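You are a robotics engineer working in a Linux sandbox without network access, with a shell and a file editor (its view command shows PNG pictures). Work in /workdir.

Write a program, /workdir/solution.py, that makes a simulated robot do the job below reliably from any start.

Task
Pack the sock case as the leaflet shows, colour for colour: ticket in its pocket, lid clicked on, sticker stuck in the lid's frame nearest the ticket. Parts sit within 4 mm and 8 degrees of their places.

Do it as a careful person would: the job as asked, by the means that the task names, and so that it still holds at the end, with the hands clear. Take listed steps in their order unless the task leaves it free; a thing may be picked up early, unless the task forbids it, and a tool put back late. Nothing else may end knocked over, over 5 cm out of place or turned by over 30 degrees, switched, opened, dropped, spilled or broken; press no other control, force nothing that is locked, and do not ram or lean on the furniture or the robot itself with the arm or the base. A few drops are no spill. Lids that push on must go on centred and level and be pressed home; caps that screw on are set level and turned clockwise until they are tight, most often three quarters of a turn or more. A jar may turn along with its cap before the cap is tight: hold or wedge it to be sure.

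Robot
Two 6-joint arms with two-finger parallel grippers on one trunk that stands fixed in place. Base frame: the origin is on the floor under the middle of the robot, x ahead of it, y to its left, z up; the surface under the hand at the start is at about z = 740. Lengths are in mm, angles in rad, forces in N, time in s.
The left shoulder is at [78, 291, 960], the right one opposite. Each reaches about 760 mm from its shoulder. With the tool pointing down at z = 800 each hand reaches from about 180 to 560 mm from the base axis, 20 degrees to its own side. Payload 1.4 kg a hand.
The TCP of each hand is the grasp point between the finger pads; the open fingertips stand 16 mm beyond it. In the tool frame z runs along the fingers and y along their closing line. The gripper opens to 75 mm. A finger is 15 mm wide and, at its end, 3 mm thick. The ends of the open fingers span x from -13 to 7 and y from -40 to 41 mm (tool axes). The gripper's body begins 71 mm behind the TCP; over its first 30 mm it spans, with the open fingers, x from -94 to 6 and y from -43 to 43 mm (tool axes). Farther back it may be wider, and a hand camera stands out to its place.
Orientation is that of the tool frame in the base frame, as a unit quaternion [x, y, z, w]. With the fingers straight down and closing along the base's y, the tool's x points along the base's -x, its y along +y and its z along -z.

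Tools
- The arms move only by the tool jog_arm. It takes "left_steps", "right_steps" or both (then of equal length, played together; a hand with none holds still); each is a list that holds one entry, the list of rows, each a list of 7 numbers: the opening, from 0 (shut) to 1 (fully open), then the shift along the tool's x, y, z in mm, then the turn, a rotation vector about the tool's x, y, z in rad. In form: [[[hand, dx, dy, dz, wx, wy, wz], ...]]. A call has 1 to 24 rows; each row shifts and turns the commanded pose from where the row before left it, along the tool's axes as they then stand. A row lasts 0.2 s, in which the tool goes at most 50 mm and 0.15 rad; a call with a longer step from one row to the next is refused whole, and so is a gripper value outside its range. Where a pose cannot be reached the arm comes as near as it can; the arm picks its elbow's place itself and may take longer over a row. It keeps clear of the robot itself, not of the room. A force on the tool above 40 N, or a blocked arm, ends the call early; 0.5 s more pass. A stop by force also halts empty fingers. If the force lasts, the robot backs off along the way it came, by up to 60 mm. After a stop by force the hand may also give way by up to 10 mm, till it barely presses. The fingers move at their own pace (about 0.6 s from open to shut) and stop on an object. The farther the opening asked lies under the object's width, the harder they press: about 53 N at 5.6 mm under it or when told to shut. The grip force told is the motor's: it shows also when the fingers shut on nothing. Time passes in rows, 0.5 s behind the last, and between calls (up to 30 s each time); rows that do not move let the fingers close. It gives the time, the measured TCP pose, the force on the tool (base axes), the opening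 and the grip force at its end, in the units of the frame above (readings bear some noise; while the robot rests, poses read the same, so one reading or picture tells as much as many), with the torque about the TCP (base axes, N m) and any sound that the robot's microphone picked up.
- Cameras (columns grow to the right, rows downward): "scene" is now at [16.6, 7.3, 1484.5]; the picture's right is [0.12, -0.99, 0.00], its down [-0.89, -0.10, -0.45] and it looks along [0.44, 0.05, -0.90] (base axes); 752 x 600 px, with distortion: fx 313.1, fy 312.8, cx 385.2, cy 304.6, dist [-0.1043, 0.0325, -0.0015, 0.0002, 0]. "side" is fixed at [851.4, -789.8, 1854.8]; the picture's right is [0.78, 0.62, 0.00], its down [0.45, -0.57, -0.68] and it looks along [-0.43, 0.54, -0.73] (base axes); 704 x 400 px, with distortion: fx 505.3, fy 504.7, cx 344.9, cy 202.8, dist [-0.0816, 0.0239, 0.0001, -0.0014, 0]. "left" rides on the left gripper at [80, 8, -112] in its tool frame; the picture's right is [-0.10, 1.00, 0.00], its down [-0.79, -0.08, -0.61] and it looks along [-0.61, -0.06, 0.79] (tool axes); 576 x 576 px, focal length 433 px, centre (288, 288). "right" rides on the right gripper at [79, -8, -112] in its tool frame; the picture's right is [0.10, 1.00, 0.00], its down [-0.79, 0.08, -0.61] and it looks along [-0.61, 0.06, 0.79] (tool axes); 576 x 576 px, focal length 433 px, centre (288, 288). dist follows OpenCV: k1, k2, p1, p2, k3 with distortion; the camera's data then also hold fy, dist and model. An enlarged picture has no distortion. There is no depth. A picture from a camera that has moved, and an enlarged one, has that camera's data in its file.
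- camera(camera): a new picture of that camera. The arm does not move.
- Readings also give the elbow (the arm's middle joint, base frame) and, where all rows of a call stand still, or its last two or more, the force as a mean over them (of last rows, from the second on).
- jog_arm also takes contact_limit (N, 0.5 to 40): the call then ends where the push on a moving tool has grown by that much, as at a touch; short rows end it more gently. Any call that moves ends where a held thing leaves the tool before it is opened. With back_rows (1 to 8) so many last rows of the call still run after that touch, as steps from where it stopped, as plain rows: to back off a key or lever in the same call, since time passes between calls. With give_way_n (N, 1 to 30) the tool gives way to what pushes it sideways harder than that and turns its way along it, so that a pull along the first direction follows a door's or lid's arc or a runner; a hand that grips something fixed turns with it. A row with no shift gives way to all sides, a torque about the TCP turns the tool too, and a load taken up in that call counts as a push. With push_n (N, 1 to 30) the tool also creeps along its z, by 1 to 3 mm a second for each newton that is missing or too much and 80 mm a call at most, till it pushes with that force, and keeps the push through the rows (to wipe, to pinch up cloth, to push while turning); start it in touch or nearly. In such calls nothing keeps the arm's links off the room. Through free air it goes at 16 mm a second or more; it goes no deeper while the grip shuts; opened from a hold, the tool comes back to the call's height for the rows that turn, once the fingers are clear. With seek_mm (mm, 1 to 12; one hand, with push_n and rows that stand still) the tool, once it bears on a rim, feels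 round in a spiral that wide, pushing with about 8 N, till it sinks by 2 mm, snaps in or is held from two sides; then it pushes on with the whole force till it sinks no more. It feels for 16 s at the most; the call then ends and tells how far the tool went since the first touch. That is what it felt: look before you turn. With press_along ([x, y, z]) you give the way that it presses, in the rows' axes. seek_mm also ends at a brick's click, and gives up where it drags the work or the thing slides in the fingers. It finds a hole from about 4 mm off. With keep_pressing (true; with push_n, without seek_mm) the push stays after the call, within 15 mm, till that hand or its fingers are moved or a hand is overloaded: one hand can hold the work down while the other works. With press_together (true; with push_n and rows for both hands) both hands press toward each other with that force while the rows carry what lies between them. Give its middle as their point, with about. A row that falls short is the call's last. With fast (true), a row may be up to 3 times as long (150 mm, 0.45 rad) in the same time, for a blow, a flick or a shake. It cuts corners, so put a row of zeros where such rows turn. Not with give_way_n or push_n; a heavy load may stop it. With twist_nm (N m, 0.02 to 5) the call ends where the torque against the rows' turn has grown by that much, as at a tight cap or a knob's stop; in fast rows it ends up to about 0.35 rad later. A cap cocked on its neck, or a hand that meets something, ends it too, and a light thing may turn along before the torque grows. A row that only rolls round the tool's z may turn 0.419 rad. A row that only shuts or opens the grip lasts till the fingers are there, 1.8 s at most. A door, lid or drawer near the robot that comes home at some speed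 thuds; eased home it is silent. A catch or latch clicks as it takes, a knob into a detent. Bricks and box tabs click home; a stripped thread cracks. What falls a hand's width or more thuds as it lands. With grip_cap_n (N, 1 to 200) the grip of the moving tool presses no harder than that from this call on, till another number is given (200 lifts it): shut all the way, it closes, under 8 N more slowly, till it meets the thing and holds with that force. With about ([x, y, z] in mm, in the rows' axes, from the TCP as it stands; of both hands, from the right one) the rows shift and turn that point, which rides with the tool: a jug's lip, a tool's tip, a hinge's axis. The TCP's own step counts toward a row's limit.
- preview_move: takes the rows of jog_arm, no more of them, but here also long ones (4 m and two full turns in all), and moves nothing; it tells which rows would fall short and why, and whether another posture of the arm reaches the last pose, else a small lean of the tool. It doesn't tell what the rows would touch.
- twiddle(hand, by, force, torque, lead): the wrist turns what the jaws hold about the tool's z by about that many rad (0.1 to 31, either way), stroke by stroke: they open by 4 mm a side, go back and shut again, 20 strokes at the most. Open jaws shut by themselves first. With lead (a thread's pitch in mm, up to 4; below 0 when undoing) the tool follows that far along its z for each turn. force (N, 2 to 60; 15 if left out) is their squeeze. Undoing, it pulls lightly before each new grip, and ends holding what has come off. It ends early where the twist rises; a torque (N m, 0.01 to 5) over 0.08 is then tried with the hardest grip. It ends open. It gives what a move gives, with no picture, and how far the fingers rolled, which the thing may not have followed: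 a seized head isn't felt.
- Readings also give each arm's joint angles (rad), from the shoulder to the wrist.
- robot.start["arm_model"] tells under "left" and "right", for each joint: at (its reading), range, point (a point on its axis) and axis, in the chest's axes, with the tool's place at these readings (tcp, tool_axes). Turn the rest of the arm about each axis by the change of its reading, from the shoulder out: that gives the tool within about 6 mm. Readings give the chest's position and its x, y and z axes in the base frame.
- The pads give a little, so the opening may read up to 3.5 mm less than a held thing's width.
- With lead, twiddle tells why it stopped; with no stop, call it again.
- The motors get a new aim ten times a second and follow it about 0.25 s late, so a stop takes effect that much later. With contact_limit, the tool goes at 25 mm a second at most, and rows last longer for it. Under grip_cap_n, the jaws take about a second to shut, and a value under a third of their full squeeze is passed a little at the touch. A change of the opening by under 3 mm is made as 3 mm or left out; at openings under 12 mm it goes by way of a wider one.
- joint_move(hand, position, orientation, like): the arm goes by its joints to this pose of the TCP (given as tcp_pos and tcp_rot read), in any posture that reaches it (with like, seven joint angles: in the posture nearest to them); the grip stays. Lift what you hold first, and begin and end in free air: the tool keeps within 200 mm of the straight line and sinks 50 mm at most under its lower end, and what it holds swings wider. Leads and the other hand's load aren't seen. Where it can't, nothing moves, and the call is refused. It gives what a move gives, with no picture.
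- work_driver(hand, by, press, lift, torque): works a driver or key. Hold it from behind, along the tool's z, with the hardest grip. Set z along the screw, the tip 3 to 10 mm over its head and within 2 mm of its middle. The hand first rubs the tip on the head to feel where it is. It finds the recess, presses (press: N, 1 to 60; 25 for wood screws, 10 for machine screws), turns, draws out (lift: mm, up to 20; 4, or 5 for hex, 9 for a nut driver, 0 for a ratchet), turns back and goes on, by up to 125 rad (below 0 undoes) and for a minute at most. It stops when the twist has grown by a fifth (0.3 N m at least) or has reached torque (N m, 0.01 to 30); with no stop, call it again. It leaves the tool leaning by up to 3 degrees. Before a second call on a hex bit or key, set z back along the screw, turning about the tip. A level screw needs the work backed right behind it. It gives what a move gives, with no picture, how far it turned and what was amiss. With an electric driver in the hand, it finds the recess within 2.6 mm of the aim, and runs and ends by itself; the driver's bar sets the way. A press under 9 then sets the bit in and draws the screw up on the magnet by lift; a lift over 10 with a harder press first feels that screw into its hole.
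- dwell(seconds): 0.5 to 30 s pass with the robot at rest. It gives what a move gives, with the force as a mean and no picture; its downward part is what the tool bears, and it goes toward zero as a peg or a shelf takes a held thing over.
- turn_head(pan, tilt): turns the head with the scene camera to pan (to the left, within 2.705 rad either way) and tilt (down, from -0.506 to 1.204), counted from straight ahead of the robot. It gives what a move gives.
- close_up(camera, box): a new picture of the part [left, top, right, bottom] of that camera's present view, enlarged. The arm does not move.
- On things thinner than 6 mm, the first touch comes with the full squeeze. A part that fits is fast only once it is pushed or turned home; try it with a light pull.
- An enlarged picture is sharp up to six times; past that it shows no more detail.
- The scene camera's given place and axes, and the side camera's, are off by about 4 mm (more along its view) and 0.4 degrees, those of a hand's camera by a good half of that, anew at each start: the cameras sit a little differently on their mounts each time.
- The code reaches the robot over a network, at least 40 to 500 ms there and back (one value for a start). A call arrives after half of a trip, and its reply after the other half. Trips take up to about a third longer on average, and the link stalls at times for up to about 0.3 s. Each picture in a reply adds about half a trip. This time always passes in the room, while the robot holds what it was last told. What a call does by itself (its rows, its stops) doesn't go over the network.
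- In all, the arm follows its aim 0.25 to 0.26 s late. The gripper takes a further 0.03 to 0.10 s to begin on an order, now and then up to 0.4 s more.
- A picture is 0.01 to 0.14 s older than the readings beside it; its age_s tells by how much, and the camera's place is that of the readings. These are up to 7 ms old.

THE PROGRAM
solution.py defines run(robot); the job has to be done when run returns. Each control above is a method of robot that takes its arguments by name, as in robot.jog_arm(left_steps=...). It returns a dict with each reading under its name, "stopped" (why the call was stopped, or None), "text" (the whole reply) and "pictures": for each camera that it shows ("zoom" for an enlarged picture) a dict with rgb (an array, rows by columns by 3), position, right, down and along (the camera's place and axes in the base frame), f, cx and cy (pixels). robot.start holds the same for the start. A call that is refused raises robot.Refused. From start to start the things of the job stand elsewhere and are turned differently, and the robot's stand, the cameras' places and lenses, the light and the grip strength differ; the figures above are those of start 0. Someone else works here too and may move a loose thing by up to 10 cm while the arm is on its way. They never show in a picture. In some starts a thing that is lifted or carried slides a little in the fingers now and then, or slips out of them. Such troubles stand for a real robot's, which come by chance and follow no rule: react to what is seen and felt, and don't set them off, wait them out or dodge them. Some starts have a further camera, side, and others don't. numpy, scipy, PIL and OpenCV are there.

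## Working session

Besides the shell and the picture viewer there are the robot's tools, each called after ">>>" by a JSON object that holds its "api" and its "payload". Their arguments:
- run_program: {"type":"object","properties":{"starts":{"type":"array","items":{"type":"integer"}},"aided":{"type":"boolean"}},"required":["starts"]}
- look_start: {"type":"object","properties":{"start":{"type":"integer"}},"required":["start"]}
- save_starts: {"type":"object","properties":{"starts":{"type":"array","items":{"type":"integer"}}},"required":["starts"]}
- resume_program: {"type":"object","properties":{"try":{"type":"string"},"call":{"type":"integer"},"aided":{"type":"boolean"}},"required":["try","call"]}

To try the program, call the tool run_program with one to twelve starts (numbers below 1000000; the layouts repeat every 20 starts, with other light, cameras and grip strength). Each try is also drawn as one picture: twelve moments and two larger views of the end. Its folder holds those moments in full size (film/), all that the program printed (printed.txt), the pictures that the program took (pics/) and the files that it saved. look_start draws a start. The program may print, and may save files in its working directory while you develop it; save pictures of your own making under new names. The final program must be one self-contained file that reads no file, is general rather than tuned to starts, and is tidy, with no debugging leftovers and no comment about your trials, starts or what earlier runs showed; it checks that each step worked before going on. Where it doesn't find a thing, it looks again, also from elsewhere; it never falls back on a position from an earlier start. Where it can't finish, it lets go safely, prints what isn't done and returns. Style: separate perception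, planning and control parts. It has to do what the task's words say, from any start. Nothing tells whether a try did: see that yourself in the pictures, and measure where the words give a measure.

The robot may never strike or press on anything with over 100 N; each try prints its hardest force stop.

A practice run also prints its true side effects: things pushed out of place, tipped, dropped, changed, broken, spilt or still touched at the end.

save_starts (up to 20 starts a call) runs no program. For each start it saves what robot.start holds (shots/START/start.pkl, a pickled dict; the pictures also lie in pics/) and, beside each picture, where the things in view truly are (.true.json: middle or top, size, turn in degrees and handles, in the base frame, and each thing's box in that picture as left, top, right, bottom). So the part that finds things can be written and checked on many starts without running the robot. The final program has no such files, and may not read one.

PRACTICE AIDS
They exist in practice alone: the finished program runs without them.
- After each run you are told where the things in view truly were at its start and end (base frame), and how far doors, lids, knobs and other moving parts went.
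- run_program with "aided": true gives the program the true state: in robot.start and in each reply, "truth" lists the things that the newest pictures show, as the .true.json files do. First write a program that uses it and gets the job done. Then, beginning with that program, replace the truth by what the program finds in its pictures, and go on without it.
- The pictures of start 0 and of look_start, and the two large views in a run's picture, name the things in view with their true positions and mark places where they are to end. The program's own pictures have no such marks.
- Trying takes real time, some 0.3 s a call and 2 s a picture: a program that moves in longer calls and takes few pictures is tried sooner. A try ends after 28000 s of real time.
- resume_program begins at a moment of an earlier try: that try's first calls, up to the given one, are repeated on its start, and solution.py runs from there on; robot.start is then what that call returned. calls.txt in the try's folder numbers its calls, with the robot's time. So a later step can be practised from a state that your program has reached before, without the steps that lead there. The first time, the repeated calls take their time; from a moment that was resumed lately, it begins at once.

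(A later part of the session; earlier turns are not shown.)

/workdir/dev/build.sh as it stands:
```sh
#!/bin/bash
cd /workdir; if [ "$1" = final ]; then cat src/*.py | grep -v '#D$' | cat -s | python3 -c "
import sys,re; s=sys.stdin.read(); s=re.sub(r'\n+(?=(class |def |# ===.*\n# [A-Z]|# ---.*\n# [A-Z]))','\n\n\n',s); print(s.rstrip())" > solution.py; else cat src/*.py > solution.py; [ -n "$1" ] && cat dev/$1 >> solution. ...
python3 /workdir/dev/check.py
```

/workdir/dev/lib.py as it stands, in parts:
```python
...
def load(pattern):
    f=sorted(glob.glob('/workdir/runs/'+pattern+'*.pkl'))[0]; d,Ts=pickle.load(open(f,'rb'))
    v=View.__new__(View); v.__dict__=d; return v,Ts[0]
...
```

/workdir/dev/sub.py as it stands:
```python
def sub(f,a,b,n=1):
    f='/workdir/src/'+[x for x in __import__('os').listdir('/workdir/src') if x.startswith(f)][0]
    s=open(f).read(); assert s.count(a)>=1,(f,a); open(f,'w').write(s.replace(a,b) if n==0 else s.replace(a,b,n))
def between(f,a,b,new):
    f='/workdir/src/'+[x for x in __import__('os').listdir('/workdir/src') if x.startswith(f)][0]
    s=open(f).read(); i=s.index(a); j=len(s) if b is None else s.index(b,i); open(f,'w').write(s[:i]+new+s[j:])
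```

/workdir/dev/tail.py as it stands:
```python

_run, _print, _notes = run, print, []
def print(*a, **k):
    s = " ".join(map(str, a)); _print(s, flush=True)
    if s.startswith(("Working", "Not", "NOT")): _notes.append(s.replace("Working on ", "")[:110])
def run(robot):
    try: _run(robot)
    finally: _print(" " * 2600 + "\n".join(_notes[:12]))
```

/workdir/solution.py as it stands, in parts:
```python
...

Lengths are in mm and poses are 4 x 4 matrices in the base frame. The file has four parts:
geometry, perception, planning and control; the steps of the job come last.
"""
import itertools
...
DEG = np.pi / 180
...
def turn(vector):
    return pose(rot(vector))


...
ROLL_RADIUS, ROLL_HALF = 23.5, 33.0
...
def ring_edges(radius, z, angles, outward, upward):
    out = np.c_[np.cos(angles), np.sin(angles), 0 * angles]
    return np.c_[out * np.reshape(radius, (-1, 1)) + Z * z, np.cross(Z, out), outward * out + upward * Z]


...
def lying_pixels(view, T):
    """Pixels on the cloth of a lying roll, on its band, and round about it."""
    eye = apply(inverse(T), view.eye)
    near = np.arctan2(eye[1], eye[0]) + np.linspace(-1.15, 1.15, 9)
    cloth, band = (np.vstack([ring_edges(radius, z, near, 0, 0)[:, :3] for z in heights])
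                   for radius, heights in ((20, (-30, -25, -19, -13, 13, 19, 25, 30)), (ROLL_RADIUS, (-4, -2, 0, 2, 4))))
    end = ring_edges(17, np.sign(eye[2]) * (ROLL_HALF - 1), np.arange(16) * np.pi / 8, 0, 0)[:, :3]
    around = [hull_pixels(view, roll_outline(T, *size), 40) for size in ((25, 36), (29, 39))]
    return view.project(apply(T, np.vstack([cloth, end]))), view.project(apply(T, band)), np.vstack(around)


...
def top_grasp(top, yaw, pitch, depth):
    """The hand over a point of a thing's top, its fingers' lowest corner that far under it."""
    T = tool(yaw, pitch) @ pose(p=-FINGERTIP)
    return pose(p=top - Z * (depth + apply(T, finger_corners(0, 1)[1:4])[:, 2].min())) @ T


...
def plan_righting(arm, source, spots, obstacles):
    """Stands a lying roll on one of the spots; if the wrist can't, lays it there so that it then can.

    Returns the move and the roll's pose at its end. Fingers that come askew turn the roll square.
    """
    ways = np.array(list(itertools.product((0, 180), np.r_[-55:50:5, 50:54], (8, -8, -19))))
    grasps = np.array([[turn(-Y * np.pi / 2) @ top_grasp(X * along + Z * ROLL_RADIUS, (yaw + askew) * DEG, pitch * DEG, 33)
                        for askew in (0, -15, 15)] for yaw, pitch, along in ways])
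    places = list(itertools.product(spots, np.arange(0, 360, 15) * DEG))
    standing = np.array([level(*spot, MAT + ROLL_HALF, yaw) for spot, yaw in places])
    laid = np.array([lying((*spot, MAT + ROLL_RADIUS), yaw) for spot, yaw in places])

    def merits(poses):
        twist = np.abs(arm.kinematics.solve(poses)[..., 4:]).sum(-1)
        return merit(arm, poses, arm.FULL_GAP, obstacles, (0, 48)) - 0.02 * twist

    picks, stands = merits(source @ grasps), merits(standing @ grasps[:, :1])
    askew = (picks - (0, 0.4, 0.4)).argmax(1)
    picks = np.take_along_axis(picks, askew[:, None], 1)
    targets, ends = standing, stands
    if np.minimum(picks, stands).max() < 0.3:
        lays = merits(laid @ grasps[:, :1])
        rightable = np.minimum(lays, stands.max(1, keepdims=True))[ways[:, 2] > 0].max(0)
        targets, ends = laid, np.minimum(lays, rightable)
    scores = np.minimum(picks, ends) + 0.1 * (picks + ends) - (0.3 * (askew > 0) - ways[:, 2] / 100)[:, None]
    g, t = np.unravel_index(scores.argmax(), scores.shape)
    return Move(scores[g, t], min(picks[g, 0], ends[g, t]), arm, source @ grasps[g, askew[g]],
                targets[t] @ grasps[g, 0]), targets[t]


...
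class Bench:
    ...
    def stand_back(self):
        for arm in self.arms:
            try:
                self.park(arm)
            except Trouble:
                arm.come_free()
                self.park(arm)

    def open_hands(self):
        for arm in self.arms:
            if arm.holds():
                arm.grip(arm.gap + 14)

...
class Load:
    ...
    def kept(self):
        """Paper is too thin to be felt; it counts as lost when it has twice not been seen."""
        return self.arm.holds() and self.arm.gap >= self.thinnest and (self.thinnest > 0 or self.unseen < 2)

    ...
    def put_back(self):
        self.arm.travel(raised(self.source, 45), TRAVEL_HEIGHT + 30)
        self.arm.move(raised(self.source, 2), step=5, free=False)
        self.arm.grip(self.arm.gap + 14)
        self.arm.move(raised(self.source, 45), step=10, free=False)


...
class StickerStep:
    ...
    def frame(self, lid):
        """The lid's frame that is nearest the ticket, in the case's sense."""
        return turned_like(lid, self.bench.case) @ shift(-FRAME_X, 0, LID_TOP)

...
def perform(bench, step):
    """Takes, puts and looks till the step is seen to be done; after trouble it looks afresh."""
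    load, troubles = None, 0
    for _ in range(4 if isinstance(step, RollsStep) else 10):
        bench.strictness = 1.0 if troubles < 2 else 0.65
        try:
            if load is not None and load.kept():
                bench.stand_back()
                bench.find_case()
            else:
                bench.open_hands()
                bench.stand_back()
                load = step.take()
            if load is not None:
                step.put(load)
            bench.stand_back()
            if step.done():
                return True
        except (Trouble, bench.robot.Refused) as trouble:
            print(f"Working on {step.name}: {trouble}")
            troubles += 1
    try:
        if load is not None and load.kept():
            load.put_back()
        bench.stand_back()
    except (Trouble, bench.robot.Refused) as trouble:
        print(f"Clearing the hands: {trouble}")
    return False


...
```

View /workdir/view/a.png

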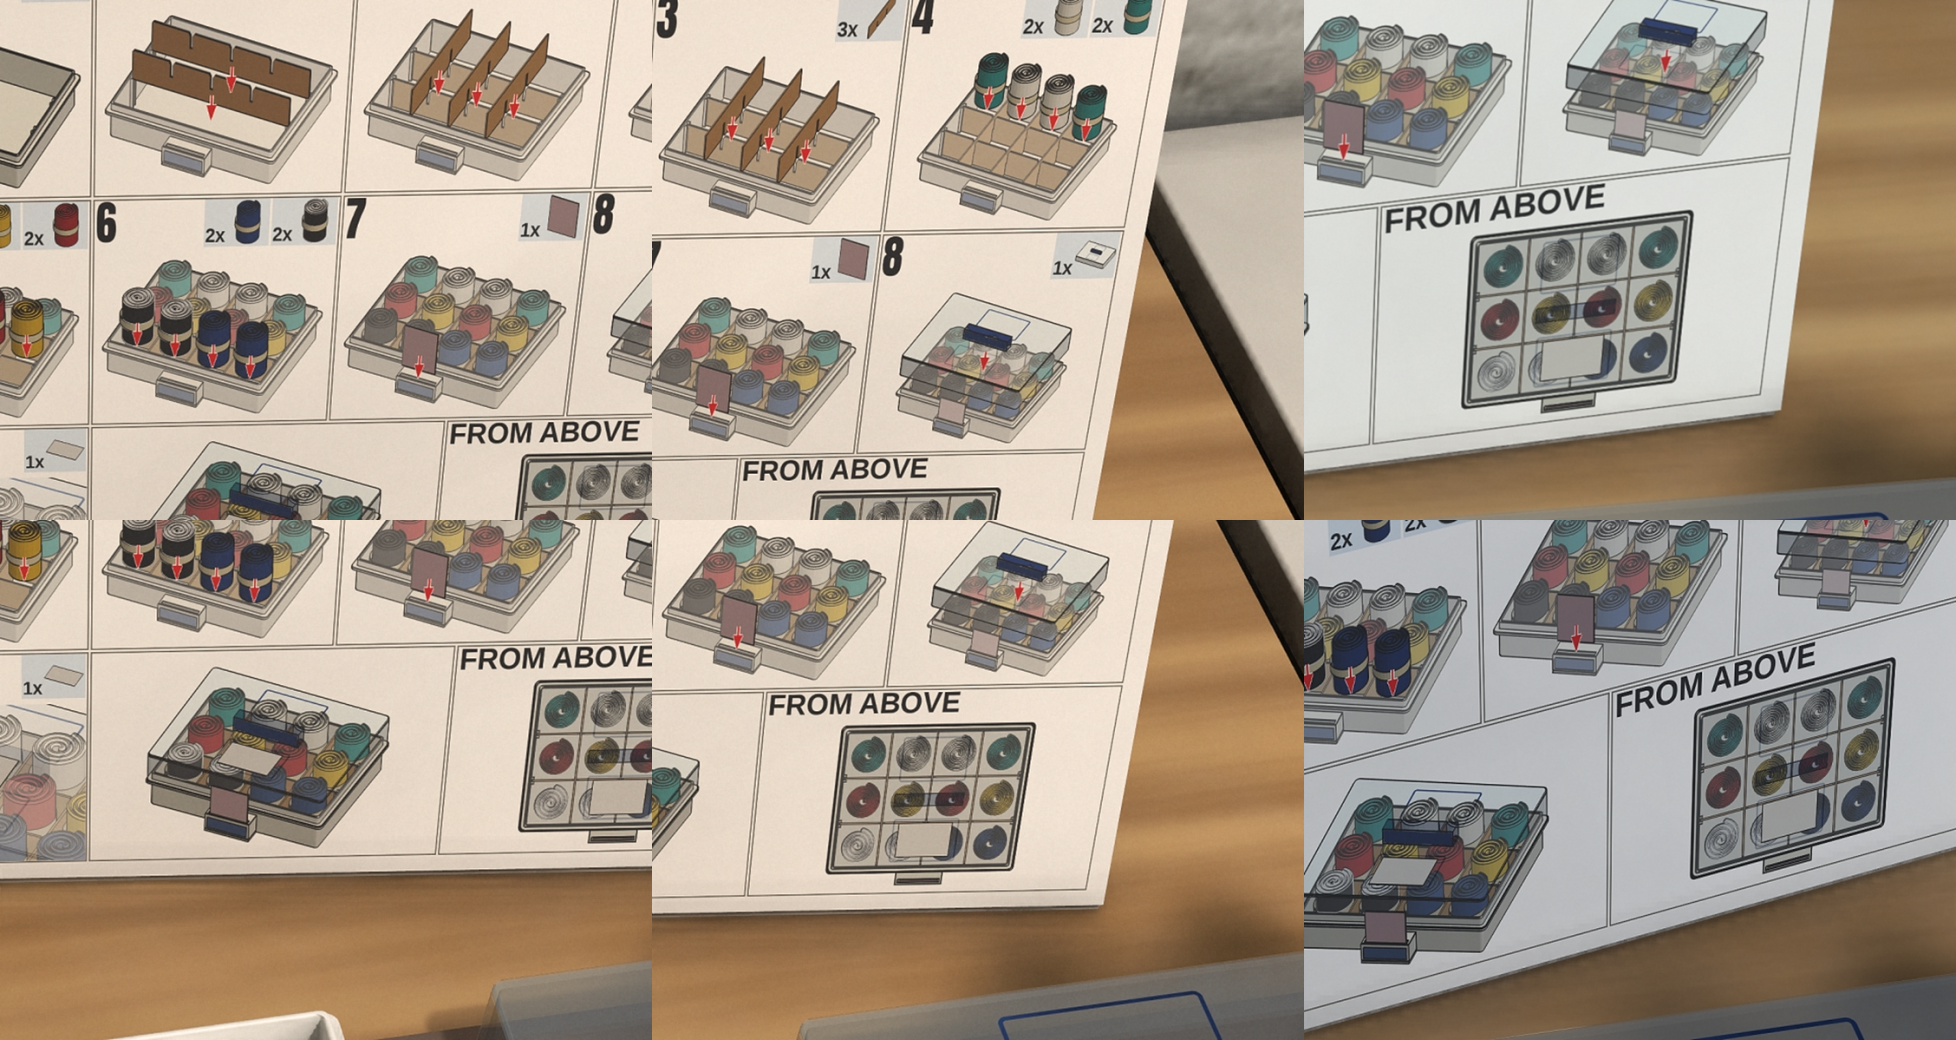

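```bash
cd /workdir; cat > /tmp/e.py <<'EOF'
import sys; sys.path.insert(0,'/workdir/dev')
from sub import *
sub('e_', '''    cloth, band = (np.vstack([ring_edges(radius, z, near, 0, 0)[:, :3] for z in heights])
                   for radius, heights in ((20, (-30, -25, -19, -13, 13, 19, 25, 30)), (ROLL_RADIUS, (-4, -2, 0, 2, 4))))
''','''    rings = (20, (-30, -25, -19, -13, 13, 19, 25, 30)), (ROLL_RADIUS, (-4, -2, 0, 2, 4))
    cloth, band = (np.vstack([ring_edges(radius, z, near, 0, 0)[:, :3] for z in heights])
                   for radius, heights in rings)
''')
sub('g_', '''    grasps = np.array([[turn(-Y * np.pi / 2) @ top_grasp(X * along + Z * ROLL_RADIUS, (yaw + askew) * DEG, pitch * DEG, 33)
''','''    grasps = np.array([[turn(-Y * np.pi / 2)
                        @ top_grasp(X * along + Z * ROLL_RADIUS, (yaw + askew) * DEG, pitch * DEG, 33)
''')
sub('o_', '''    load, troubles = None, 0
''','''    load, troubles = None, 0
    setbacks = Trouble, bench.robot.Refused, ValueError, IndexError  # the last two: a fit without data
''')
sub('o_', "except (Trouble, bench.robot.Refused) as trouble:", "except setbacks as trouble:", 0)
sub('o_', '''    try:
        if load is not None and load.kept():
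            load.put_back()
        bench.stand_back()
''','''    try:
        if load is not None and load.kept():
            load.put_back()
        bench.open_hands()
        bench.stand_back()
''')
sub('a_', '''Lengths are in mm and poses are 4 x 4 matrices in the base frame. The file has four parts:
geometry, perception, planning and control; the steps of the job come last.''',
'''Lengths are in mm and poses are 4 x 4 matrices in the base frame. The file has four parts:
geometry, perception, planning and control; the steps of the job come last. Each step takes a
thing, puts it, and is then checked in a picture.''')
EOF
python3 /tmp/e.py; dev/build.sh final; python3 dev/check.py 1; awk 'length>120{print FILENAME": "FNR": "length}' solution.py; grep -n "^# ==\|^# --" -A1 solution.py | grep -v "====\|----\|^--" | grep "#"; grep -n "  # " solution.py; ls runs/043_start101 | grep -v "^d[0-9]\|^state"; tail -62 solution.py
```

```text
unused []
18-# Geometry
176-# Perception: pictures and edge fitting
446-# The things of the job. Each frame stands on the thing's underside, in its middle; the case's
632-# Rolls. A roll's frame lies in its middle; seen from its top, its groove winds out to the left.
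912-# Planning
1172-# Control
1483-# The job
924:NEAREST_CARD = 196.0  # nearer than this, the robot's body is in the hand's way
925:SLIDE = 38.0  # as far as a thing can be slid and still count as in its place
2501:    DROOP = level(-1.6, 2.8, 0, -2 * DEG)  # what the head's camera makes of the far end's hanging down
2644:    setbacks = Trouble, bench.robot.Refused, ValueError, IndexError  # the last two: a fit without data
calls.txt
film
film.png
pics
printed.txt
solution.py
start.pkl
        frame = self.frame(bench.lid)
        fit = locate(bench.shown, STUCK_STICKER, frame, spread(4, 4, yaw=4))
        off = inverse(frame) @ fit.T
        return (self.pressed and fit.share > 0.4 and np.linalg.norm(off[:2, 3]) < 4
                and abs(heading(off)) < 8 * DEG)


def leaflet_steps(bench):
    """The steps in the leaflet's order; its rows of rolls run from the back, each from the left."""
    rows = (("teal", "white", "white", "teal"), ("red", "yellow", "red", "yellow"),
            ("black", "black", "blue", "blue"))
    steps = [Preparation(bench)]
    steps += [DividerStep(bench, card, level(x, 0, CASE_FLOOR), 38)
              for card, x in zip(LONG_DIVIDERS, (29, -29))]
    steps += [DividerStep(bench, card, level(0, y, CASE_FLOOR, np.pi / 2), 27)
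              for card, y in zip(SHORT_DIVIDERS, (58, 0, -58))]
    cells = [(colour, shift(x, y, CASE_FLOOR + ROLL_HALF))
             for x, row in zip((58, 0, -58), rows) for y, colour in zip((87, 29, -29, -87), row)]
    contents = [RollsStep(bench, cells), TicketStep(bench)]
    return steps + contents + [LidStep(bench, contents), StickerStep(bench)]


def perform(bench, step):
    """Takes, puts and looks till the step is seen to be done; after trouble it looks afresh."""
    load, troubles = None, 0
    setbacks = Trouble, bench.robot.Refused, ValueError, IndexError  # the last two: a fit without data
    for _ in range(4 if isinstance(step, RollsStep) else 10):
        bench.strictness = 1.0 if troubles < 2 else 0.65
        try:
            if load is not None and load.kept():
                bench.stand_back()
                bench.find_case()
            else:
                bench.open_hands()
                bench.stand_back()
                load = step.take()
            if load is not None:
                step.put(load)
            bench.stand_back()
            if step.done():
                return True
        except setbacks as trouble:
            print(f"Working on {step.name}: {trouble}")
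            troubles += 1
    try:
        if load is not None and load.kept():
            load.put_back()
        bench.open_hands()
        bench.stand_back()
    except setbacks as trouble:
        print(f"Clearing the hands: {trouble}")
    return False


def run(robot):
    bench = Bench(robot)
    steps = leaflet_steps(bench)
    for index, step in enumerate(steps):
        if not perform(bench, step):
            print("Not done:", "; ".join(step.name for step in steps[index:]))
            return
    print("The case is packed.")
```

```bash
cd /workdir; md5sum solution.py; cp solution.py dev/final_v1.py
```

```text
3962f068df9e80de5d932578503ac568  solution.py
```

>>> {"api": "run_program", "payload": {"starts": [120,122,126,128,132,135,130,158]}}

```text
start 120: the program ran to its end; ended at 1912 s after 831 calls; force stops 0; side effects: none; picture: runs/045_start120/film.png
truly, at the start (base frame, mm): long divider middle [346.0, -310.0, 774.0], turned -90.0 degrees; long divider middle [321.0, -310.0, 774.0], turned -90.0 degrees; short divider middle [296.0, -310.0, 774.0], turned -90.0 degrees; short divider middle [271.0, -310.0, 774.0], turned -90.0 degrees; short divider middle [246.0, -310.0, 774.0], turned -90.0 degrees; pink ticket middle [221.0, -310.0, 786.0], turned -90.0 degrees; teal rolled face cloth middle [297.0, 288.0, 782.0], turned -4.0 degrees; white rolled face cloth middle [447.0, 164.0, 782.0], turned -164.0 degrees; white rolled face cloth middle [499.0, 368.0, 782.0], turned 179.0 degrees; teal rolled face cloth middle [321.0, 367.0, 782.0], turned -179.0 degrees; red sock roll middle [415.0, 246.0, 782.0], turned 98.0 degrees; yellow sock roll middle [540.0, 285.0, 782.0], turned 10.0 degrees; red sock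 roll middle [415.0, 410.0, 782.0], turned -168.0 degrees; yellow sock roll middle [415.0, 328.0, 782.0], turned -121.0 degrees; black sock roll middle [258.0, 81.0, 782.0], turned 27.0 degrees; black sock roll middle [302.0, 176.0, 782.0], turned -7.0 degrees
truly, at the end (base frame, mm): long divider middle [486.0, -11.0, 774.0], turned 90.0 degrees; long divider middle [428.0, -11.0, 774.0], turned 90.0 degrees; short divider middle [456.0, 46.0, 774.0], turned 0.0 degrees; short divider middle [456.0, -11.0, 774.0], turned 0.0 degrees; short divider middle [458.0, -69.0, 774.0], turned -1.0 degrees; pink ticket middle [349.0, -12.0, 786.0], turned -90.0 degrees; teal rolled face cloth middle [515.0, -97.0, 786.0], turned -124.0 degrees; white rolled face cloth middle [514.0, 19.0, 786.0], turned 153.0 degrees; white rolled face cloth middle [514.0, -39.0, 786.0], turned 104.0 degrees; teal rolled face cloth middle [512.0, 78.0, 786.0], turned 137.0 degrees; red sock roll middle [455.0, -39.0, 786.0], turned 54.0 degrees; yellow sock roll middle [456.0, 18.0, 786.0], turned -36.0 degrees; red sock roll middle [455.0, 77.0, 786.0], turned 148.0 degrees; yellow sock roll middle [454.0, -96.0, 786.0], turned 178.0 degrees; black sock roll middle [397.0, 77.0, 786.0], turned 43.0 degrees; black sock roll middle [396.0, 19.0, 786.0], turned -109.0 degrees
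The case is packed.

start 122: the program ran to its end; ended at 1852 s after 954 calls; force stops 0; side effects: none; picture: runs/045_start122/film.png
truly, at the start (base frame, mm): long divider middle [346.0, -410.0, 774.0], turned -90.0 degrees; long divider middle [321.0, -410.0, 774.0], turned -90.0 degrees; short divider middle [296.0, -410.0, 774.0], turned -90.0 degrees; short divider middle [271.0, -410.0, 774.0], turned -90.0 degrees; short divider middle [246.0, -410.0, 774.0], turned -90.0 degrees; pink ticket middle [221.0, -410.0, 786.0], turned -90.0 degrees; teal rolled face cloth middle [242.0, 66.0, 782.0], turned -14.0 degrees; white rolled face cloth middle [550.0, 169.0, 782.0], turned 164.0 degrees; white rolled face cloth middle [538.0, 313.0, 782.0], turned -82.0 degrees; teal rolled face cloth middle [258.0, 192.0, 782.0], turned 178.0 degrees; red sock roll middle [271.0, -3.0, 782.0], turned 92.0 degrees; yellow sock roll middle [492.0, 238.0, 782.0], turned -78.0 degrees; red sock roll middle [443.0, 317.0, 782.0], turned -113.0 degrees; yellow sock roll middle [415.0, 228.0, 782.0], turned -121.0 degrees; black sock roll middle [510.0, 64.0, 782.0], turned -74.0 degrees; black sock roll middle [338.0, 132.0, 782.0], turned 162.0 degrees
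truly, at the end (base frame, mm): long divider middle [487.0, -110.0, 774.0], turned 90.0 degrees; long divider middle [429.0, -110.0, 774.0], turned 90.0 degrees; short divider middle [459.0, -52.0, 774.0], turned 0.0 degrees; short divider middle [458.0, -110.0, 774.0], turned 0.0 degrees; short divider middle [458.0, -168.0, 774.0], turned 0.0 degrees; pink ticket middle [352.0, -113.0, 786.0], turned -90.0 degrees; teal rolled face cloth middle [515.0, -21.0, 786.0], turned 45.0 degrees; white rolled face cloth middle [515.0, -140.0, 786.0], turned 90.0 degrees; white rolled face cloth middle [518.0, -81.0, 786.0], turned -143.0 degrees; teal rolled face cloth middle [515.0, -198.0, 786.0], turned 145.0 degrees; red sock roll middle [459.0, -23.0, 786.0], turned 62.0 degrees; yellow sock roll middle [457.0, -198.0, 786.0], turned -107.0 degrees; red sock roll middle [460.0, -138.0, 786.0], turned -145.0 degrees; yellow sock roll middle [458.0, -81.0, 786.0], turned 179.0 degrees; black sock roll middle [399.0, -81.0, 786.0], turned -104.0 degrees; black sock roll middle [398.0, -23.0, 786.0], turned 163.0 degrees
The case is packed.

start 126: the program ran to its end; ended at 1709 s after 924 calls; force stops 0; side effects: none; picture: runs/045_start126/film.png
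truly, at the start (base frame, mm): long divider middle [346.0, -360.0, 774.0], turned -90.0 degrees; long divider middle [321.0, -360.0, 774.0], turned -90.0 degrees; short divider middle [296.0, -360.0, 774.0], turned -90.0 degrees; short divider middle [271.0, -360.0, 774.0], turned -90.0 degrees; short divider middle [246.0, -360.0, 774.0], turned -90.0 degrees; pink ticket middle [221.0, -360.0, 786.0], turned -90.0 degrees; teal rolled face cloth middle [320.0, 196.0, 782.0], turned -90.0 degrees; white rolled face cloth middle [425.0, 269.0, 782.0], turned -106.0 degrees; white rolled face cloth middle [510.0, 360.0, 782.0], turned 4.0 degrees; teal rolled face cloth middle [241.0, 220.0, 782.0], turned 16.0 degrees; red sock roll middle [243.0, 139.0, 782.0], turned 165.0 degrees; yellow sock roll middle [319.0, 267.0, 782.0], turned 131.0 degrees; red sock roll middle [415.0, 360.0, 782.0], turned -168.0 degrees; yellow sock roll middle [243.0, 295.0, 782.0], turned -171.0 degrees; black sock roll middle [543.0, 111.0, 782.0], turned 157.0 degrees; black sock roll middle [271.0, 29.0, 782.0], turned -46.0 degrees
truly, at the end (base frame, mm): long divider middle [487.0, -60.0, 774.0], turned 90.0 degrees; long divider middle [429.0, -60.0, 774.0], turned 90.0 degrees; short divider middle [458.0, -2.0, 774.0], turned 0.0 degrees; short divider middle [457.0, -59.0, 774.0], turned 0.0 degrees; short divider middle [458.0, -118.0, 774.0], turned 0.0 degrees; pink ticket middle [351.0, -58.0, 786.0], turned -90.0 degrees; teal rolled face cloth middle [515.0, 29.0, 786.0], turned -89.0 degrees; white rolled face cloth middle [515.0, -30.0, 786.0], turned -166.0 degrees; white rolled face cloth middle [516.0, -87.0, 786.0], turned -69.0 degrees; teal rolled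 face cloth middle [513.0, -145.0, 786.0], turned -45.0 degrees; red sock roll middle [457.0, 30.0, 786.0], turned -179.0 degrees; yellow sock roll middle [457.0, -30.0, 786.0], turned 86.0 degrees; red sock roll middle [455.0, -86.0, 786.0], turned 117.0 degrees; yellow sock roll middle [457.0, -144.0, 786.0], turned 131.0 degrees; black sock roll middle [397.0, -29.0, 786.0], turned 126.0 degrees; black sock roll middle [398.0, 29.0, 786.0], turned -31.0 degrees
Working on a teal roll in its cell: the left hand's camera doesn't show the teal roll where it should be
The case is packed.

start 128: the program ran to its end; ended at 1672 s after 879 calls; force stops 0; side effects: none; picture: runs/045_start128/film.png
truly, at the start (base frame, mm): long divider middle [346.0, -410.0, 774.0], turned -90.0 degrees; long divider middle [321.0, -410.0, 774.0], turned -90.0 degrees; short divider middle [296.0, -410.0, 774.0], turned -90.0 degrees; short divider middle [271.0, -410.0, 774.0], turned -90.0 degrees; short divider middle [246.0, -410.0, 774.0], turned -90.0 degrees; pink ticket middle [221.0, -410.0, 786.0], turned -90.0 degrees; teal rolled face cloth middle [558.0, 59.0, 782.0], turned -65.0 degrees; white rolled face cloth middle [486.0, 58.0, 782.0], turned 97.0 degrees; white rolled face cloth middle [518.0, 321.0, 782.0], turned 57.0 degrees; teal rolled face cloth middle [274.0, 190.0, 782.0], turned -71.0 degrees; red sock roll middle [415.0, 146.0, 782.0], turned 98.0 degrees; yellow sock roll middle [555.0, 230.0, 782.0], turned -20.0 degrees; red sock roll middle [414.0, 327.0, 782.0], turned 27.0 degrees; yellow sock roll middle [479.0, 219.0, 782.0], turned -77.0 degrees; black sock roll middle [275.0, -16.0, 782.0], turned 62.0 degrees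; black sock roll middle [301.0, 102.0, 782.0], turned -73.0 degrees
truly, at the end (base frame, mm): long divider middle [485.0, -110.0, 774.0], turned 90.0 degrees; long divider middle [427.0, -111.0, 774.0], turned 90.0 degrees; short divider middle [456.0, -52.0, 774.0], turned 1.0 degrees; short divider middle [456.0, -110.0, 774.0], turned 0.0 degrees; short divider middle [456.0, -169.0, 774.0], turned 0.0 degrees; pink ticket middle [350.0, -110.0, 786.0], turned -90.0 degrees; teal rolled face cloth middle [513.0, -23.0, 786.0], turned -65.0 degrees; white rolled face cloth middle [515.0, -81.0, 786.0], turned 65.0 degrees; white rolled face cloth middle [515.0, -140.0, 786.0], turned -3.0 degrees; teal rolled face cloth middle [514.0, -198.0, 786.0], turned -87.0 degrees; red sock roll middle [455.0, -140.0, 786.0], turned 68.0 degrees; yellow sock roll middle [457.0, -198.0, 786.0], turned -65.0 degrees; red sock roll middle [457.0, -23.0, 786.0], turned -18.0 degrees; yellow sock roll middle [456.0, -80.0, 786.0], turned -120.0 degrees; black sock roll middle [398.0, -22.0, 786.0], turned 79.0 degrees; black sock roll middle [399.0, -82.0, 786.0], turned -74.0 degrees
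Working on a black roll in its cell: the right hand's camera doesn't show the black roll where it should be
The case is packed.

start 132: the program ran to its end; ended at 1624 s after 832 calls; force stops 0; side effects: none; picture: runs/045_start132/film.png
truly, at the start (base frame, mm): long divider middle [296.0, -210.0, 774.0], turned -90.0 degrees; long divider middle [271.0, -210.0, 774.0], turned -90.0 degrees; short divider middle [246.0, -210.0, 774.0], turned -90.0 degrees; short divider middle [221.0, -210.0, 774.0], turned -90.0 degrees; short divider middle [196.0, -210.0, 774.0], turned -90.0 degrees; teal rolled face cloth middle [212.0, 346.0, 782.0], turned 124.0 degrees; white rolled face cloth middle [506.0, 344.0, 782.0], turned -146.0 degrees; white rolled face cloth middle [460.0, 510.0, 782.0], turned 4.0 degrees; teal rolled face cloth middle [294.0, 344.0, 782.0], turned 113.0 degrees; red sock roll middle [261.0, 426.0, 782.0], turned 109.0 degrees; yellow sock roll middle [460.0, 428.0, 782.0], turned 145.0 degrees; red sock roll middle [365.0, 510.0, 782.0], turned -168.0 degrees; yellow sock roll middle [365.0, 428.0, 782.0], turned -121.0 degrees; black sock roll middle [460.0, 264.0, 782.0], turned -74.0 degrees; black sock roll middle [369.0, 344.0, 782.0], turned -16.0 degrees; blue sock roll middle [375.0, 268.0, 782.0], turned -47.0 degrees
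truly, at the end (base frame, mm): long divider middle [437.0, 90.0, 774.0], turned -90.0 degrees; long divider middle [379.0, 90.0, 774.0], turned -90.0 degrees; short divider middle [407.0, 149.0, 774.0], turned -180.0 degrees; short divider middle [408.0, 91.0, 774.0], turned -180.0 degrees; short divider middle [408.0, 33.0, 774.0], turned 180.0 degrees; pink ticket middle [301.0, 91.0, 786.0], turned -90.0 degrees; teal rolled face cloth middle [464.0, 4.0, 786.0], turned 15.0 degrees; white rolled face cloth middle [466.0, 61.0, 786.0], turned 169.0 degrees; white rolled face cloth middle [465.0, 119.0, 786.0], turned -71.0 degrees; teal rolled face cloth middle [464.0, 178.0, 786.0], turned 84.0 degrees; red sock roll middle [407.0, 180.0, 786.0], turned 64.0 degrees; yellow sock roll middle [407.0, 120.0, 786.0], turned 85.0 degrees; red sock roll middle [405.0, 63.0, 786.0], turned 118.0 degrees; yellow sock roll middle [407.0, 4.0, 786.0], turned 165.0 degrees; black sock roll middle [349.0, 179.0, 786.0], turned -104.0 degrees; black sock roll middle [347.0, 119.0, 786.0], turned -75.0 degrees
The case is packed.

start 135: the program ran to its end; ended at 1628 s after 839 calls; force stops 0; side effects: none; picture: runs/045_start135/film.png
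truly, at the start (base frame, mm): long divider middle [296.0, -410.0, 774.0], turned -90.0 degrees; long divider middle [271.0, -410.0, 774.0], turned -90.0 degrees; short divider middle [246.0, -410.0, 774.0], turned -90.0 degrees; short divider middle [221.0, -410.0, 774.0], turned -90.0 degrees; short divider middle [196.0, -410.0, 774.0], turned -90.0 degrees; pink ticket middle [171.0, -410.0, 786.0], turned -90.0 degrees; teal rolled face cloth middle [296.0, 139.0, 782.0], turned -91.0 degrees; white rolled face cloth middle [369.0, 56.0, 782.0], turned -176.0 degrees; white rolled face cloth middle [460.0, 282.0, 782.0], turned 73.0 degrees; teal rolled face cloth middle [211.0, 220.0, 782.0], turned 64.0 degrees; red sock roll middle [472.0, 70.0, 782.0], turned -6.0 degrees; yellow sock roll middle [288.0, 235.0, 782.0], turned 78.0 degrees; red sock roll middle [365.0, 310.0, 782.0], turned -168.0 degrees; yellow sock roll middle [261.0, 318.0, 782.0], turned 40.0 degrees; black sock roll middle [453.0, 199.0, 782.0], turned 109.0 degrees; black sock roll middle [220.0, -19.0, 782.0], turned 102.0 degrees
truly, at the end (base frame, mm): long divider middle [436.0, -111.0, 774.0], turned 90.0 degrees; long divider middle [378.0, -110.0, 774.0], turned 90.0 degrees; short divider middle [407.0, -53.0, 774.0], turned 0.0 degrees; short divider middle [406.0, -111.0, 774.0], turned -1.0 degrees; short divider middle [406.0, -168.0, 774.0], turned 0.0 degrees; pink ticket middle [302.0, -112.0, 786.0], turned -90.0 degrees; teal rolled face cloth middle [464.0, -23.0, 786.0], turned -102.0 degrees; white rolled face cloth middle [464.0, -139.0, 786.0], turned 159.0 degrees; white rolled face cloth middle [466.0, -80.0, 786.0], turned 14.0 degrees; teal rolled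 face cloth middle [463.0, -195.0, 786.0], turned 14.0 degrees; red sock roll middle [405.0, -24.0, 786.0], turned -5.0 degrees; yellow sock roll middle [407.0, -79.0, 786.0], turned 78.0 degrees; red sock roll middle [407.0, -136.0, 786.0], turned 132.0 degrees; yellow sock roll middle [407.0, -195.0, 786.0], turned 41.0 degrees; black sock roll middle [348.0, -22.0, 786.0], turned 94.0 degrees; black sock roll middle [349.0, -82.0, 786.0], turned 130.0 degrees
Working on the things found and within reach: the right hand's camera doesn't show the lid where it should be
Working on a teal roll in its cell: the right arm can't reach there
Working on a teal roll in its cell: the fingers don't get round the teal roll
Working on the sticker stuck in its frame: the sticker isn't seen in the hand
Working on the sticker stuck in its frame: the sticker isn't seen in the hand
The case is packed.

start 130: the program ran to its end; ended at 1523 s after 730 calls; force stops 0; side effects: none; picture: runs/045_start130/film.png
truly, at the start (base frame, mm): long divider middle [346.0, -260.0, 774.0], turned -90.0 degrees; long divider middle [321.0, -260.0, 774.0], turned -90.0 degrees; short divider middle [296.0, -260.0, 774.0], turned -90.0 degrees; short divider middle [271.0, -260.0, 774.0], turned -90.0 degrees; short divider middle [246.0, -260.0, 774.0], turned -90.0 degrees; pink ticket middle [221.0, -260.0, 786.0], turned -90.0 degrees; teal rolled face cloth middle [282.0, 295.0, 782.0], turned 103.0 degrees; white rolled face cloth middle [510.0, 296.0, 782.0], turned -43.0 degrees; white rolled face cloth middle [529.0, 457.0, 782.0], turned 58.0 degrees; teal rolled face cloth middle [273.0, 377.0, 782.0], turned -158.0 degrees; red sock roll middle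 [415.0, 296.0, 782.0], turned 98.0 degrees; yellow sock roll middle [527.0, 380.0, 782.0], turned 166.0 degrees; red sock roll middle [433.0, 449.0, 782.0], turned 90.0 degrees; yellow sock roll middle [415.0, 378.0, 782.0], turned -121.0 degrees; black sock roll middle [539.0, 216.0, 782.0], turned 176.0 degrees; black sock roll middle [388.0, 222.0, 782.0], turned 98.0 degrees
truly, at the end (base frame, mm): long divider middle [487.0, 40.0, 774.0], turned -90.0 degrees; long divider middle [429.0, 41.0, 774.0], turned -90.0 degrees; short divider middle [458.0, 99.0, 774.0], turned 180.0 degrees; short divider middle [458.0, 40.0, 774.0], turned 180.0 degrees; short divider middle [457.0, -17.0, 774.0], turned 180.0 degrees; pink ticket middle [354.0, 40.0, 786.0], turned -90.0 degrees; teal rolled face cloth middle [511.0, 127.0, 786.0], turned 97.0 degrees; white rolled face cloth middle [515.0, 69.0, 786.0], turned -102.0 degrees; white rolled face cloth middle [516.0, 13.0, 786.0], turned -14.0 degrees; teal rolled face cloth middle [514.0, -44.0, 786.0], turned 173.0 degrees; red sock roll middle [455.0, 126.0, 786.0], turned 78.0 degrees; yellow sock roll middle [457.0, -46.0, 786.0], turned 107.0 degrees; red sock roll middle [458.0, 11.0, 786.0], turned 31.0 degrees; yellow sock roll middle [456.0, 70.0, 786.0], turned 89.0 degrees; black sock roll middle [398.0, 72.0, 786.0], turned 146.0 degrees; black sock roll middle [398.0, 127.0, 786.0], turned 78.0 degrees
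The case is packed.

start 158: the program ran to its end; ended at 212 s after 118 calls; force stops 0; side effects: none; picture: runs/045_start158/film.png
truly, at the start (base frame, mm): long divider middle [446.0, -210.0, 774.0], turned -90.0 degrees; long divider middle [421.0, -210.0, 774.0], turned -90.0 degrees; short divider middle [396.0, -210.0, 774.0], turned -90.0 degrees; short divider middle [371.0, -210.0, 774.0], turned -90.0 degrees; short divider middle [346.0, -210.0, 774.0], turned -90.0 degrees; pink ticket middle [321.0, -210.0, 786.0], turned -90.0 degrees; teal rolled face cloth middle [417.0, 370.0, 782.0], turned -120.0 degrees; white rolled face cloth middle [632.0, 427.0, 782.0], turned -122.0 degrees; white rolled face cloth middle [727.0, 522.0, 764.0], turned 83.0 degrees; teal rolled face cloth middle [348.0, 234.0, 782.0], turned 3.0 degrees; red sock roll middle [515.0, 346.0, 782.0], turned 98.0 degrees; yellow sock roll middle [576.0, 528.0, 782.0], turned 168.0 degrees; red sock roll middle [496.0, 463.0, 782.0], turned -69.0 degrees; yellow sock roll middle [349.0, 451.0, 782.0], turned -84.0 degrees; black sock roll middle [610.0, 264.0, 782.0], turned -74.0 degrees; black sock roll middle [430.0, 262.0, 782.0], turned -23.0 degrees
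truly, at the end (base frame, mm): long divider middle [538.0, 65.0, 774.0], turned -82.0 degrees; long divider middle [421.0, -210.0, 774.0], turned -90.0 degrees; short divider middle [396.0, -210.0, 774.0], turned -90.0 degrees; short divider middle [371.0, -210.0, 774.0], turned -90.0 degrees; short divider middle [346.0, -210.0, 774.0], turned -90.0 degrees; pink ticket middle [321.0, -209.0, 786.0], turned -90.0 degrees; teal rolled face cloth middle [417.0, 370.0, 782.0], turned -120.0 degrees; white rolled face cloth middle [632.0, 427.0, 782.0], turned -122.0 degrees; white rolled face cloth middle [727.0, 522.0, 764.0], turned 83.0 degrees; teal rolled face cloth middle [348.0, 234.0, 782.0], turned 3.0 degrees; red sock roll middle [515.0, 346.0, 782.0], turned 98.0 degrees; yellow sock roll middle [576.0, 528.0, 782.0], turned 168.0 degrees; red sock roll middle [496.0, 463.0, 782.0], turned -69.0 degrees; yellow sock roll middle [349.0, 451.0, 782.0], turned -84.0 degrees; black sock roll middle [610.0, 264.0, 782.0], turned -74.0 degrees; black sock roll middle [430.0, 262.0, 782.0], turned -23.0 degrees
Working on the long divider in its place: the long divider isn't seen in the case
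Working on the long divider in its place: the long divider isn't seen in the case
Working on the long divider in its place: the long divider isn't seen in the case
Working on the long divider in its place: the long divider isn't seen in the case
Working on the long divider in its place: the long divider isn't seen in the case
Working on the long divider in its place: the long divider isn't seen in the case
Working on the long divider in its place: the long divider isn't seen in the case
Working on the long divider in its place: the long divider isn't seen in the case
Working on the long divider in its place: the long divider isn't seen in the case
Working on the long divider in its place: the long divider isn't seen in the case
Not done: the long divider in its place; the long divider in its place; the short divider in its place; the short divider in its place; the short divider in its place; the rolls in the middle of their cells; the ticket in its place; the lid clicked on; the sticker stuck in its frame
```

```bash
cd /workdir; ls; ls runs | tail -20; cat runs/045_start158/printed.txt; cat runs/045_start158/calls.txt | head -130
```

```text
__pycache__
dev
pics
runs
shots
solution.py
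src
start0
view
042_start81
043_start101
043_start103
043_start109
043_start111
043_start113
043_start116
043_start117
043_start119
044_start6
044_start8
044_start9
045_start120
045_start122
045_start126
045_start128
045_start130
045_start132
045_start135
045_start158
Working on the long divider in its place: the long divider isn't seen in the case
Working on the long divider in its place: the long divider isn't seen in the case
Working on the long divider in its place: the long divider isn't seen in the case
Working on the long divider in its place: the long divider isn't seen in the case
Working on the long divider in its place: the long divider isn't seen in the case
Working on the long divider in its place: the long divider isn't seen in the case
Working on the long divider in its place: the long divider isn't seen in the case
Working on the long divider in its place: the long divider isn't seen in the case
Working on the long divider in its place: the long divider isn't seen in the case
Working on the long divider in its place: the long divider isn't seen in the case
Not done: the long divider in its place; the long divider in its place; the short divider in its place; the short divider in its place; the short divider in its place; the rolls in the middle of their cells; the ticket in its place; the lid clicked on; the sticker stuck in its frame
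1 4.5 s jog_arm
2 5.2 s joint_move
3 10.7 s jog_arm
4 11.9 s jog_arm
5 12.7 s joint_move
6 12.7 s close_up
7 14.1 s close_up
8 14.7 s close_up
9 15.9 s close_up
10 16.5 s close_up
11 17.1 s close_up
12 17.6 s close_up
13 18.5 s close_up
14 18.9 s close_up
15 26.2 s jog_arm
16 27.0 s jog_arm
17 27.1 s camera
18 31.7 s jog_arm
19 31.8 s camera
20 37.6 s jog_arm
21 38.4 s jog_arm
22 38.4 s camera
23 43.7 s jog_arm
24 43.7 s camera
25 49.9 s jog_arm
26 50.8 s jog_arm
27 51.6 s joint_move
28 57.1 s jog_arm
29 58.7 s jog_arm
30 58.7 s camera
31 64.0 s jog_arm
32 64.0 s camera
33 69.9 s jog_arm
34 71.1 s jog_arm
35 71.2 s camera
36 76.0 s jog_arm
37 76.1 s camera
38 82.1 s jog_arm
39 83.9 s jog_arm
40 84.7 s joint_move
41 86.3 s jog_arm
42 91.8 s jog_arm
43 92.9 s jog_arm
44 93.0 s camera
45 95.2 s jog_arm
46 97.0 s jog_arm
47 98.2 s jog_arm
48 99.3 s jog_arm
49 100.7 s jog_arm
50 102.1 s jog_arm
51 103.5 s jog_arm
52 104.9 s jog_arm
53 106.3 s jog_arm
54 107.7 s jog_arm
55 109.1 s jog_arm
56 110.5 s jog_arm
57 111.9 s jog_arm
58 113.3 s jog_arm
59 114.7 s jog_arm
60 116.0 s jog_arm
61 117.4 s jog_arm
62 118.8 s jog_arm
63 119.8 s jog_arm
64 121.2 s jog_arm
65 122.8 s jog_arm
66 124.8 s jog_arm
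67 130.2 s jog_arm
68 131.8 s jog_arm
69 132.6 s joint_move
70 132.7 s close_up
71 133.1 s close_up
72 133.6 s close_up
73 135.7 s jog_arm
74 141.1 s jog_arm
75 143.1 s jog_arm
76 143.2 s camera
77 145.9 s jog_arm
78 147.8 s jog_arm
79 149.2 s jog_arm
80 151.3 s jog_arm
81 156.8 s jog_arm
82 158.0 s jog_arm
83 158.1 s camera
84 160.7 s jog_arm
85 161.9 s jog_arm
86 163.9 s jog_arm
87 165.1 s jog_arm
88 167.1 s jog_arm
89 170.3 s jog_arm
90 172.3 s jog_arm
91 174.2 s jog_arm
92 174.3 s camera
93 176.4 s jog_arm
94 177.6 s jog_arm
95 178.8 s jog_arm
96 180.0 s jog_arm
97 181.2 s jog_arm
98 182.4 s jog_arm
99 187.8 s jog_arm
100 189.0 s jog_arm
101 189.1 s camera
102 191.9 s jog_arm
103 192.9 s jog_arm
104 195.2 s jog_arm
105 197.2 s jog_arm
106 202.6 s jog_arm
107 205.2 s jog_arm
108 206.0 s joint_move
109 206.0 s close_up
110 206.7 s close_up
111 207.4 s close_up
112 208.1 s close_up
113 208.8 s close_up
114 209.6 s close_up
115 210.3 s close_up
116 211.0 s close_up
117 211.7 s close_up
118 212.4 s close_up
```

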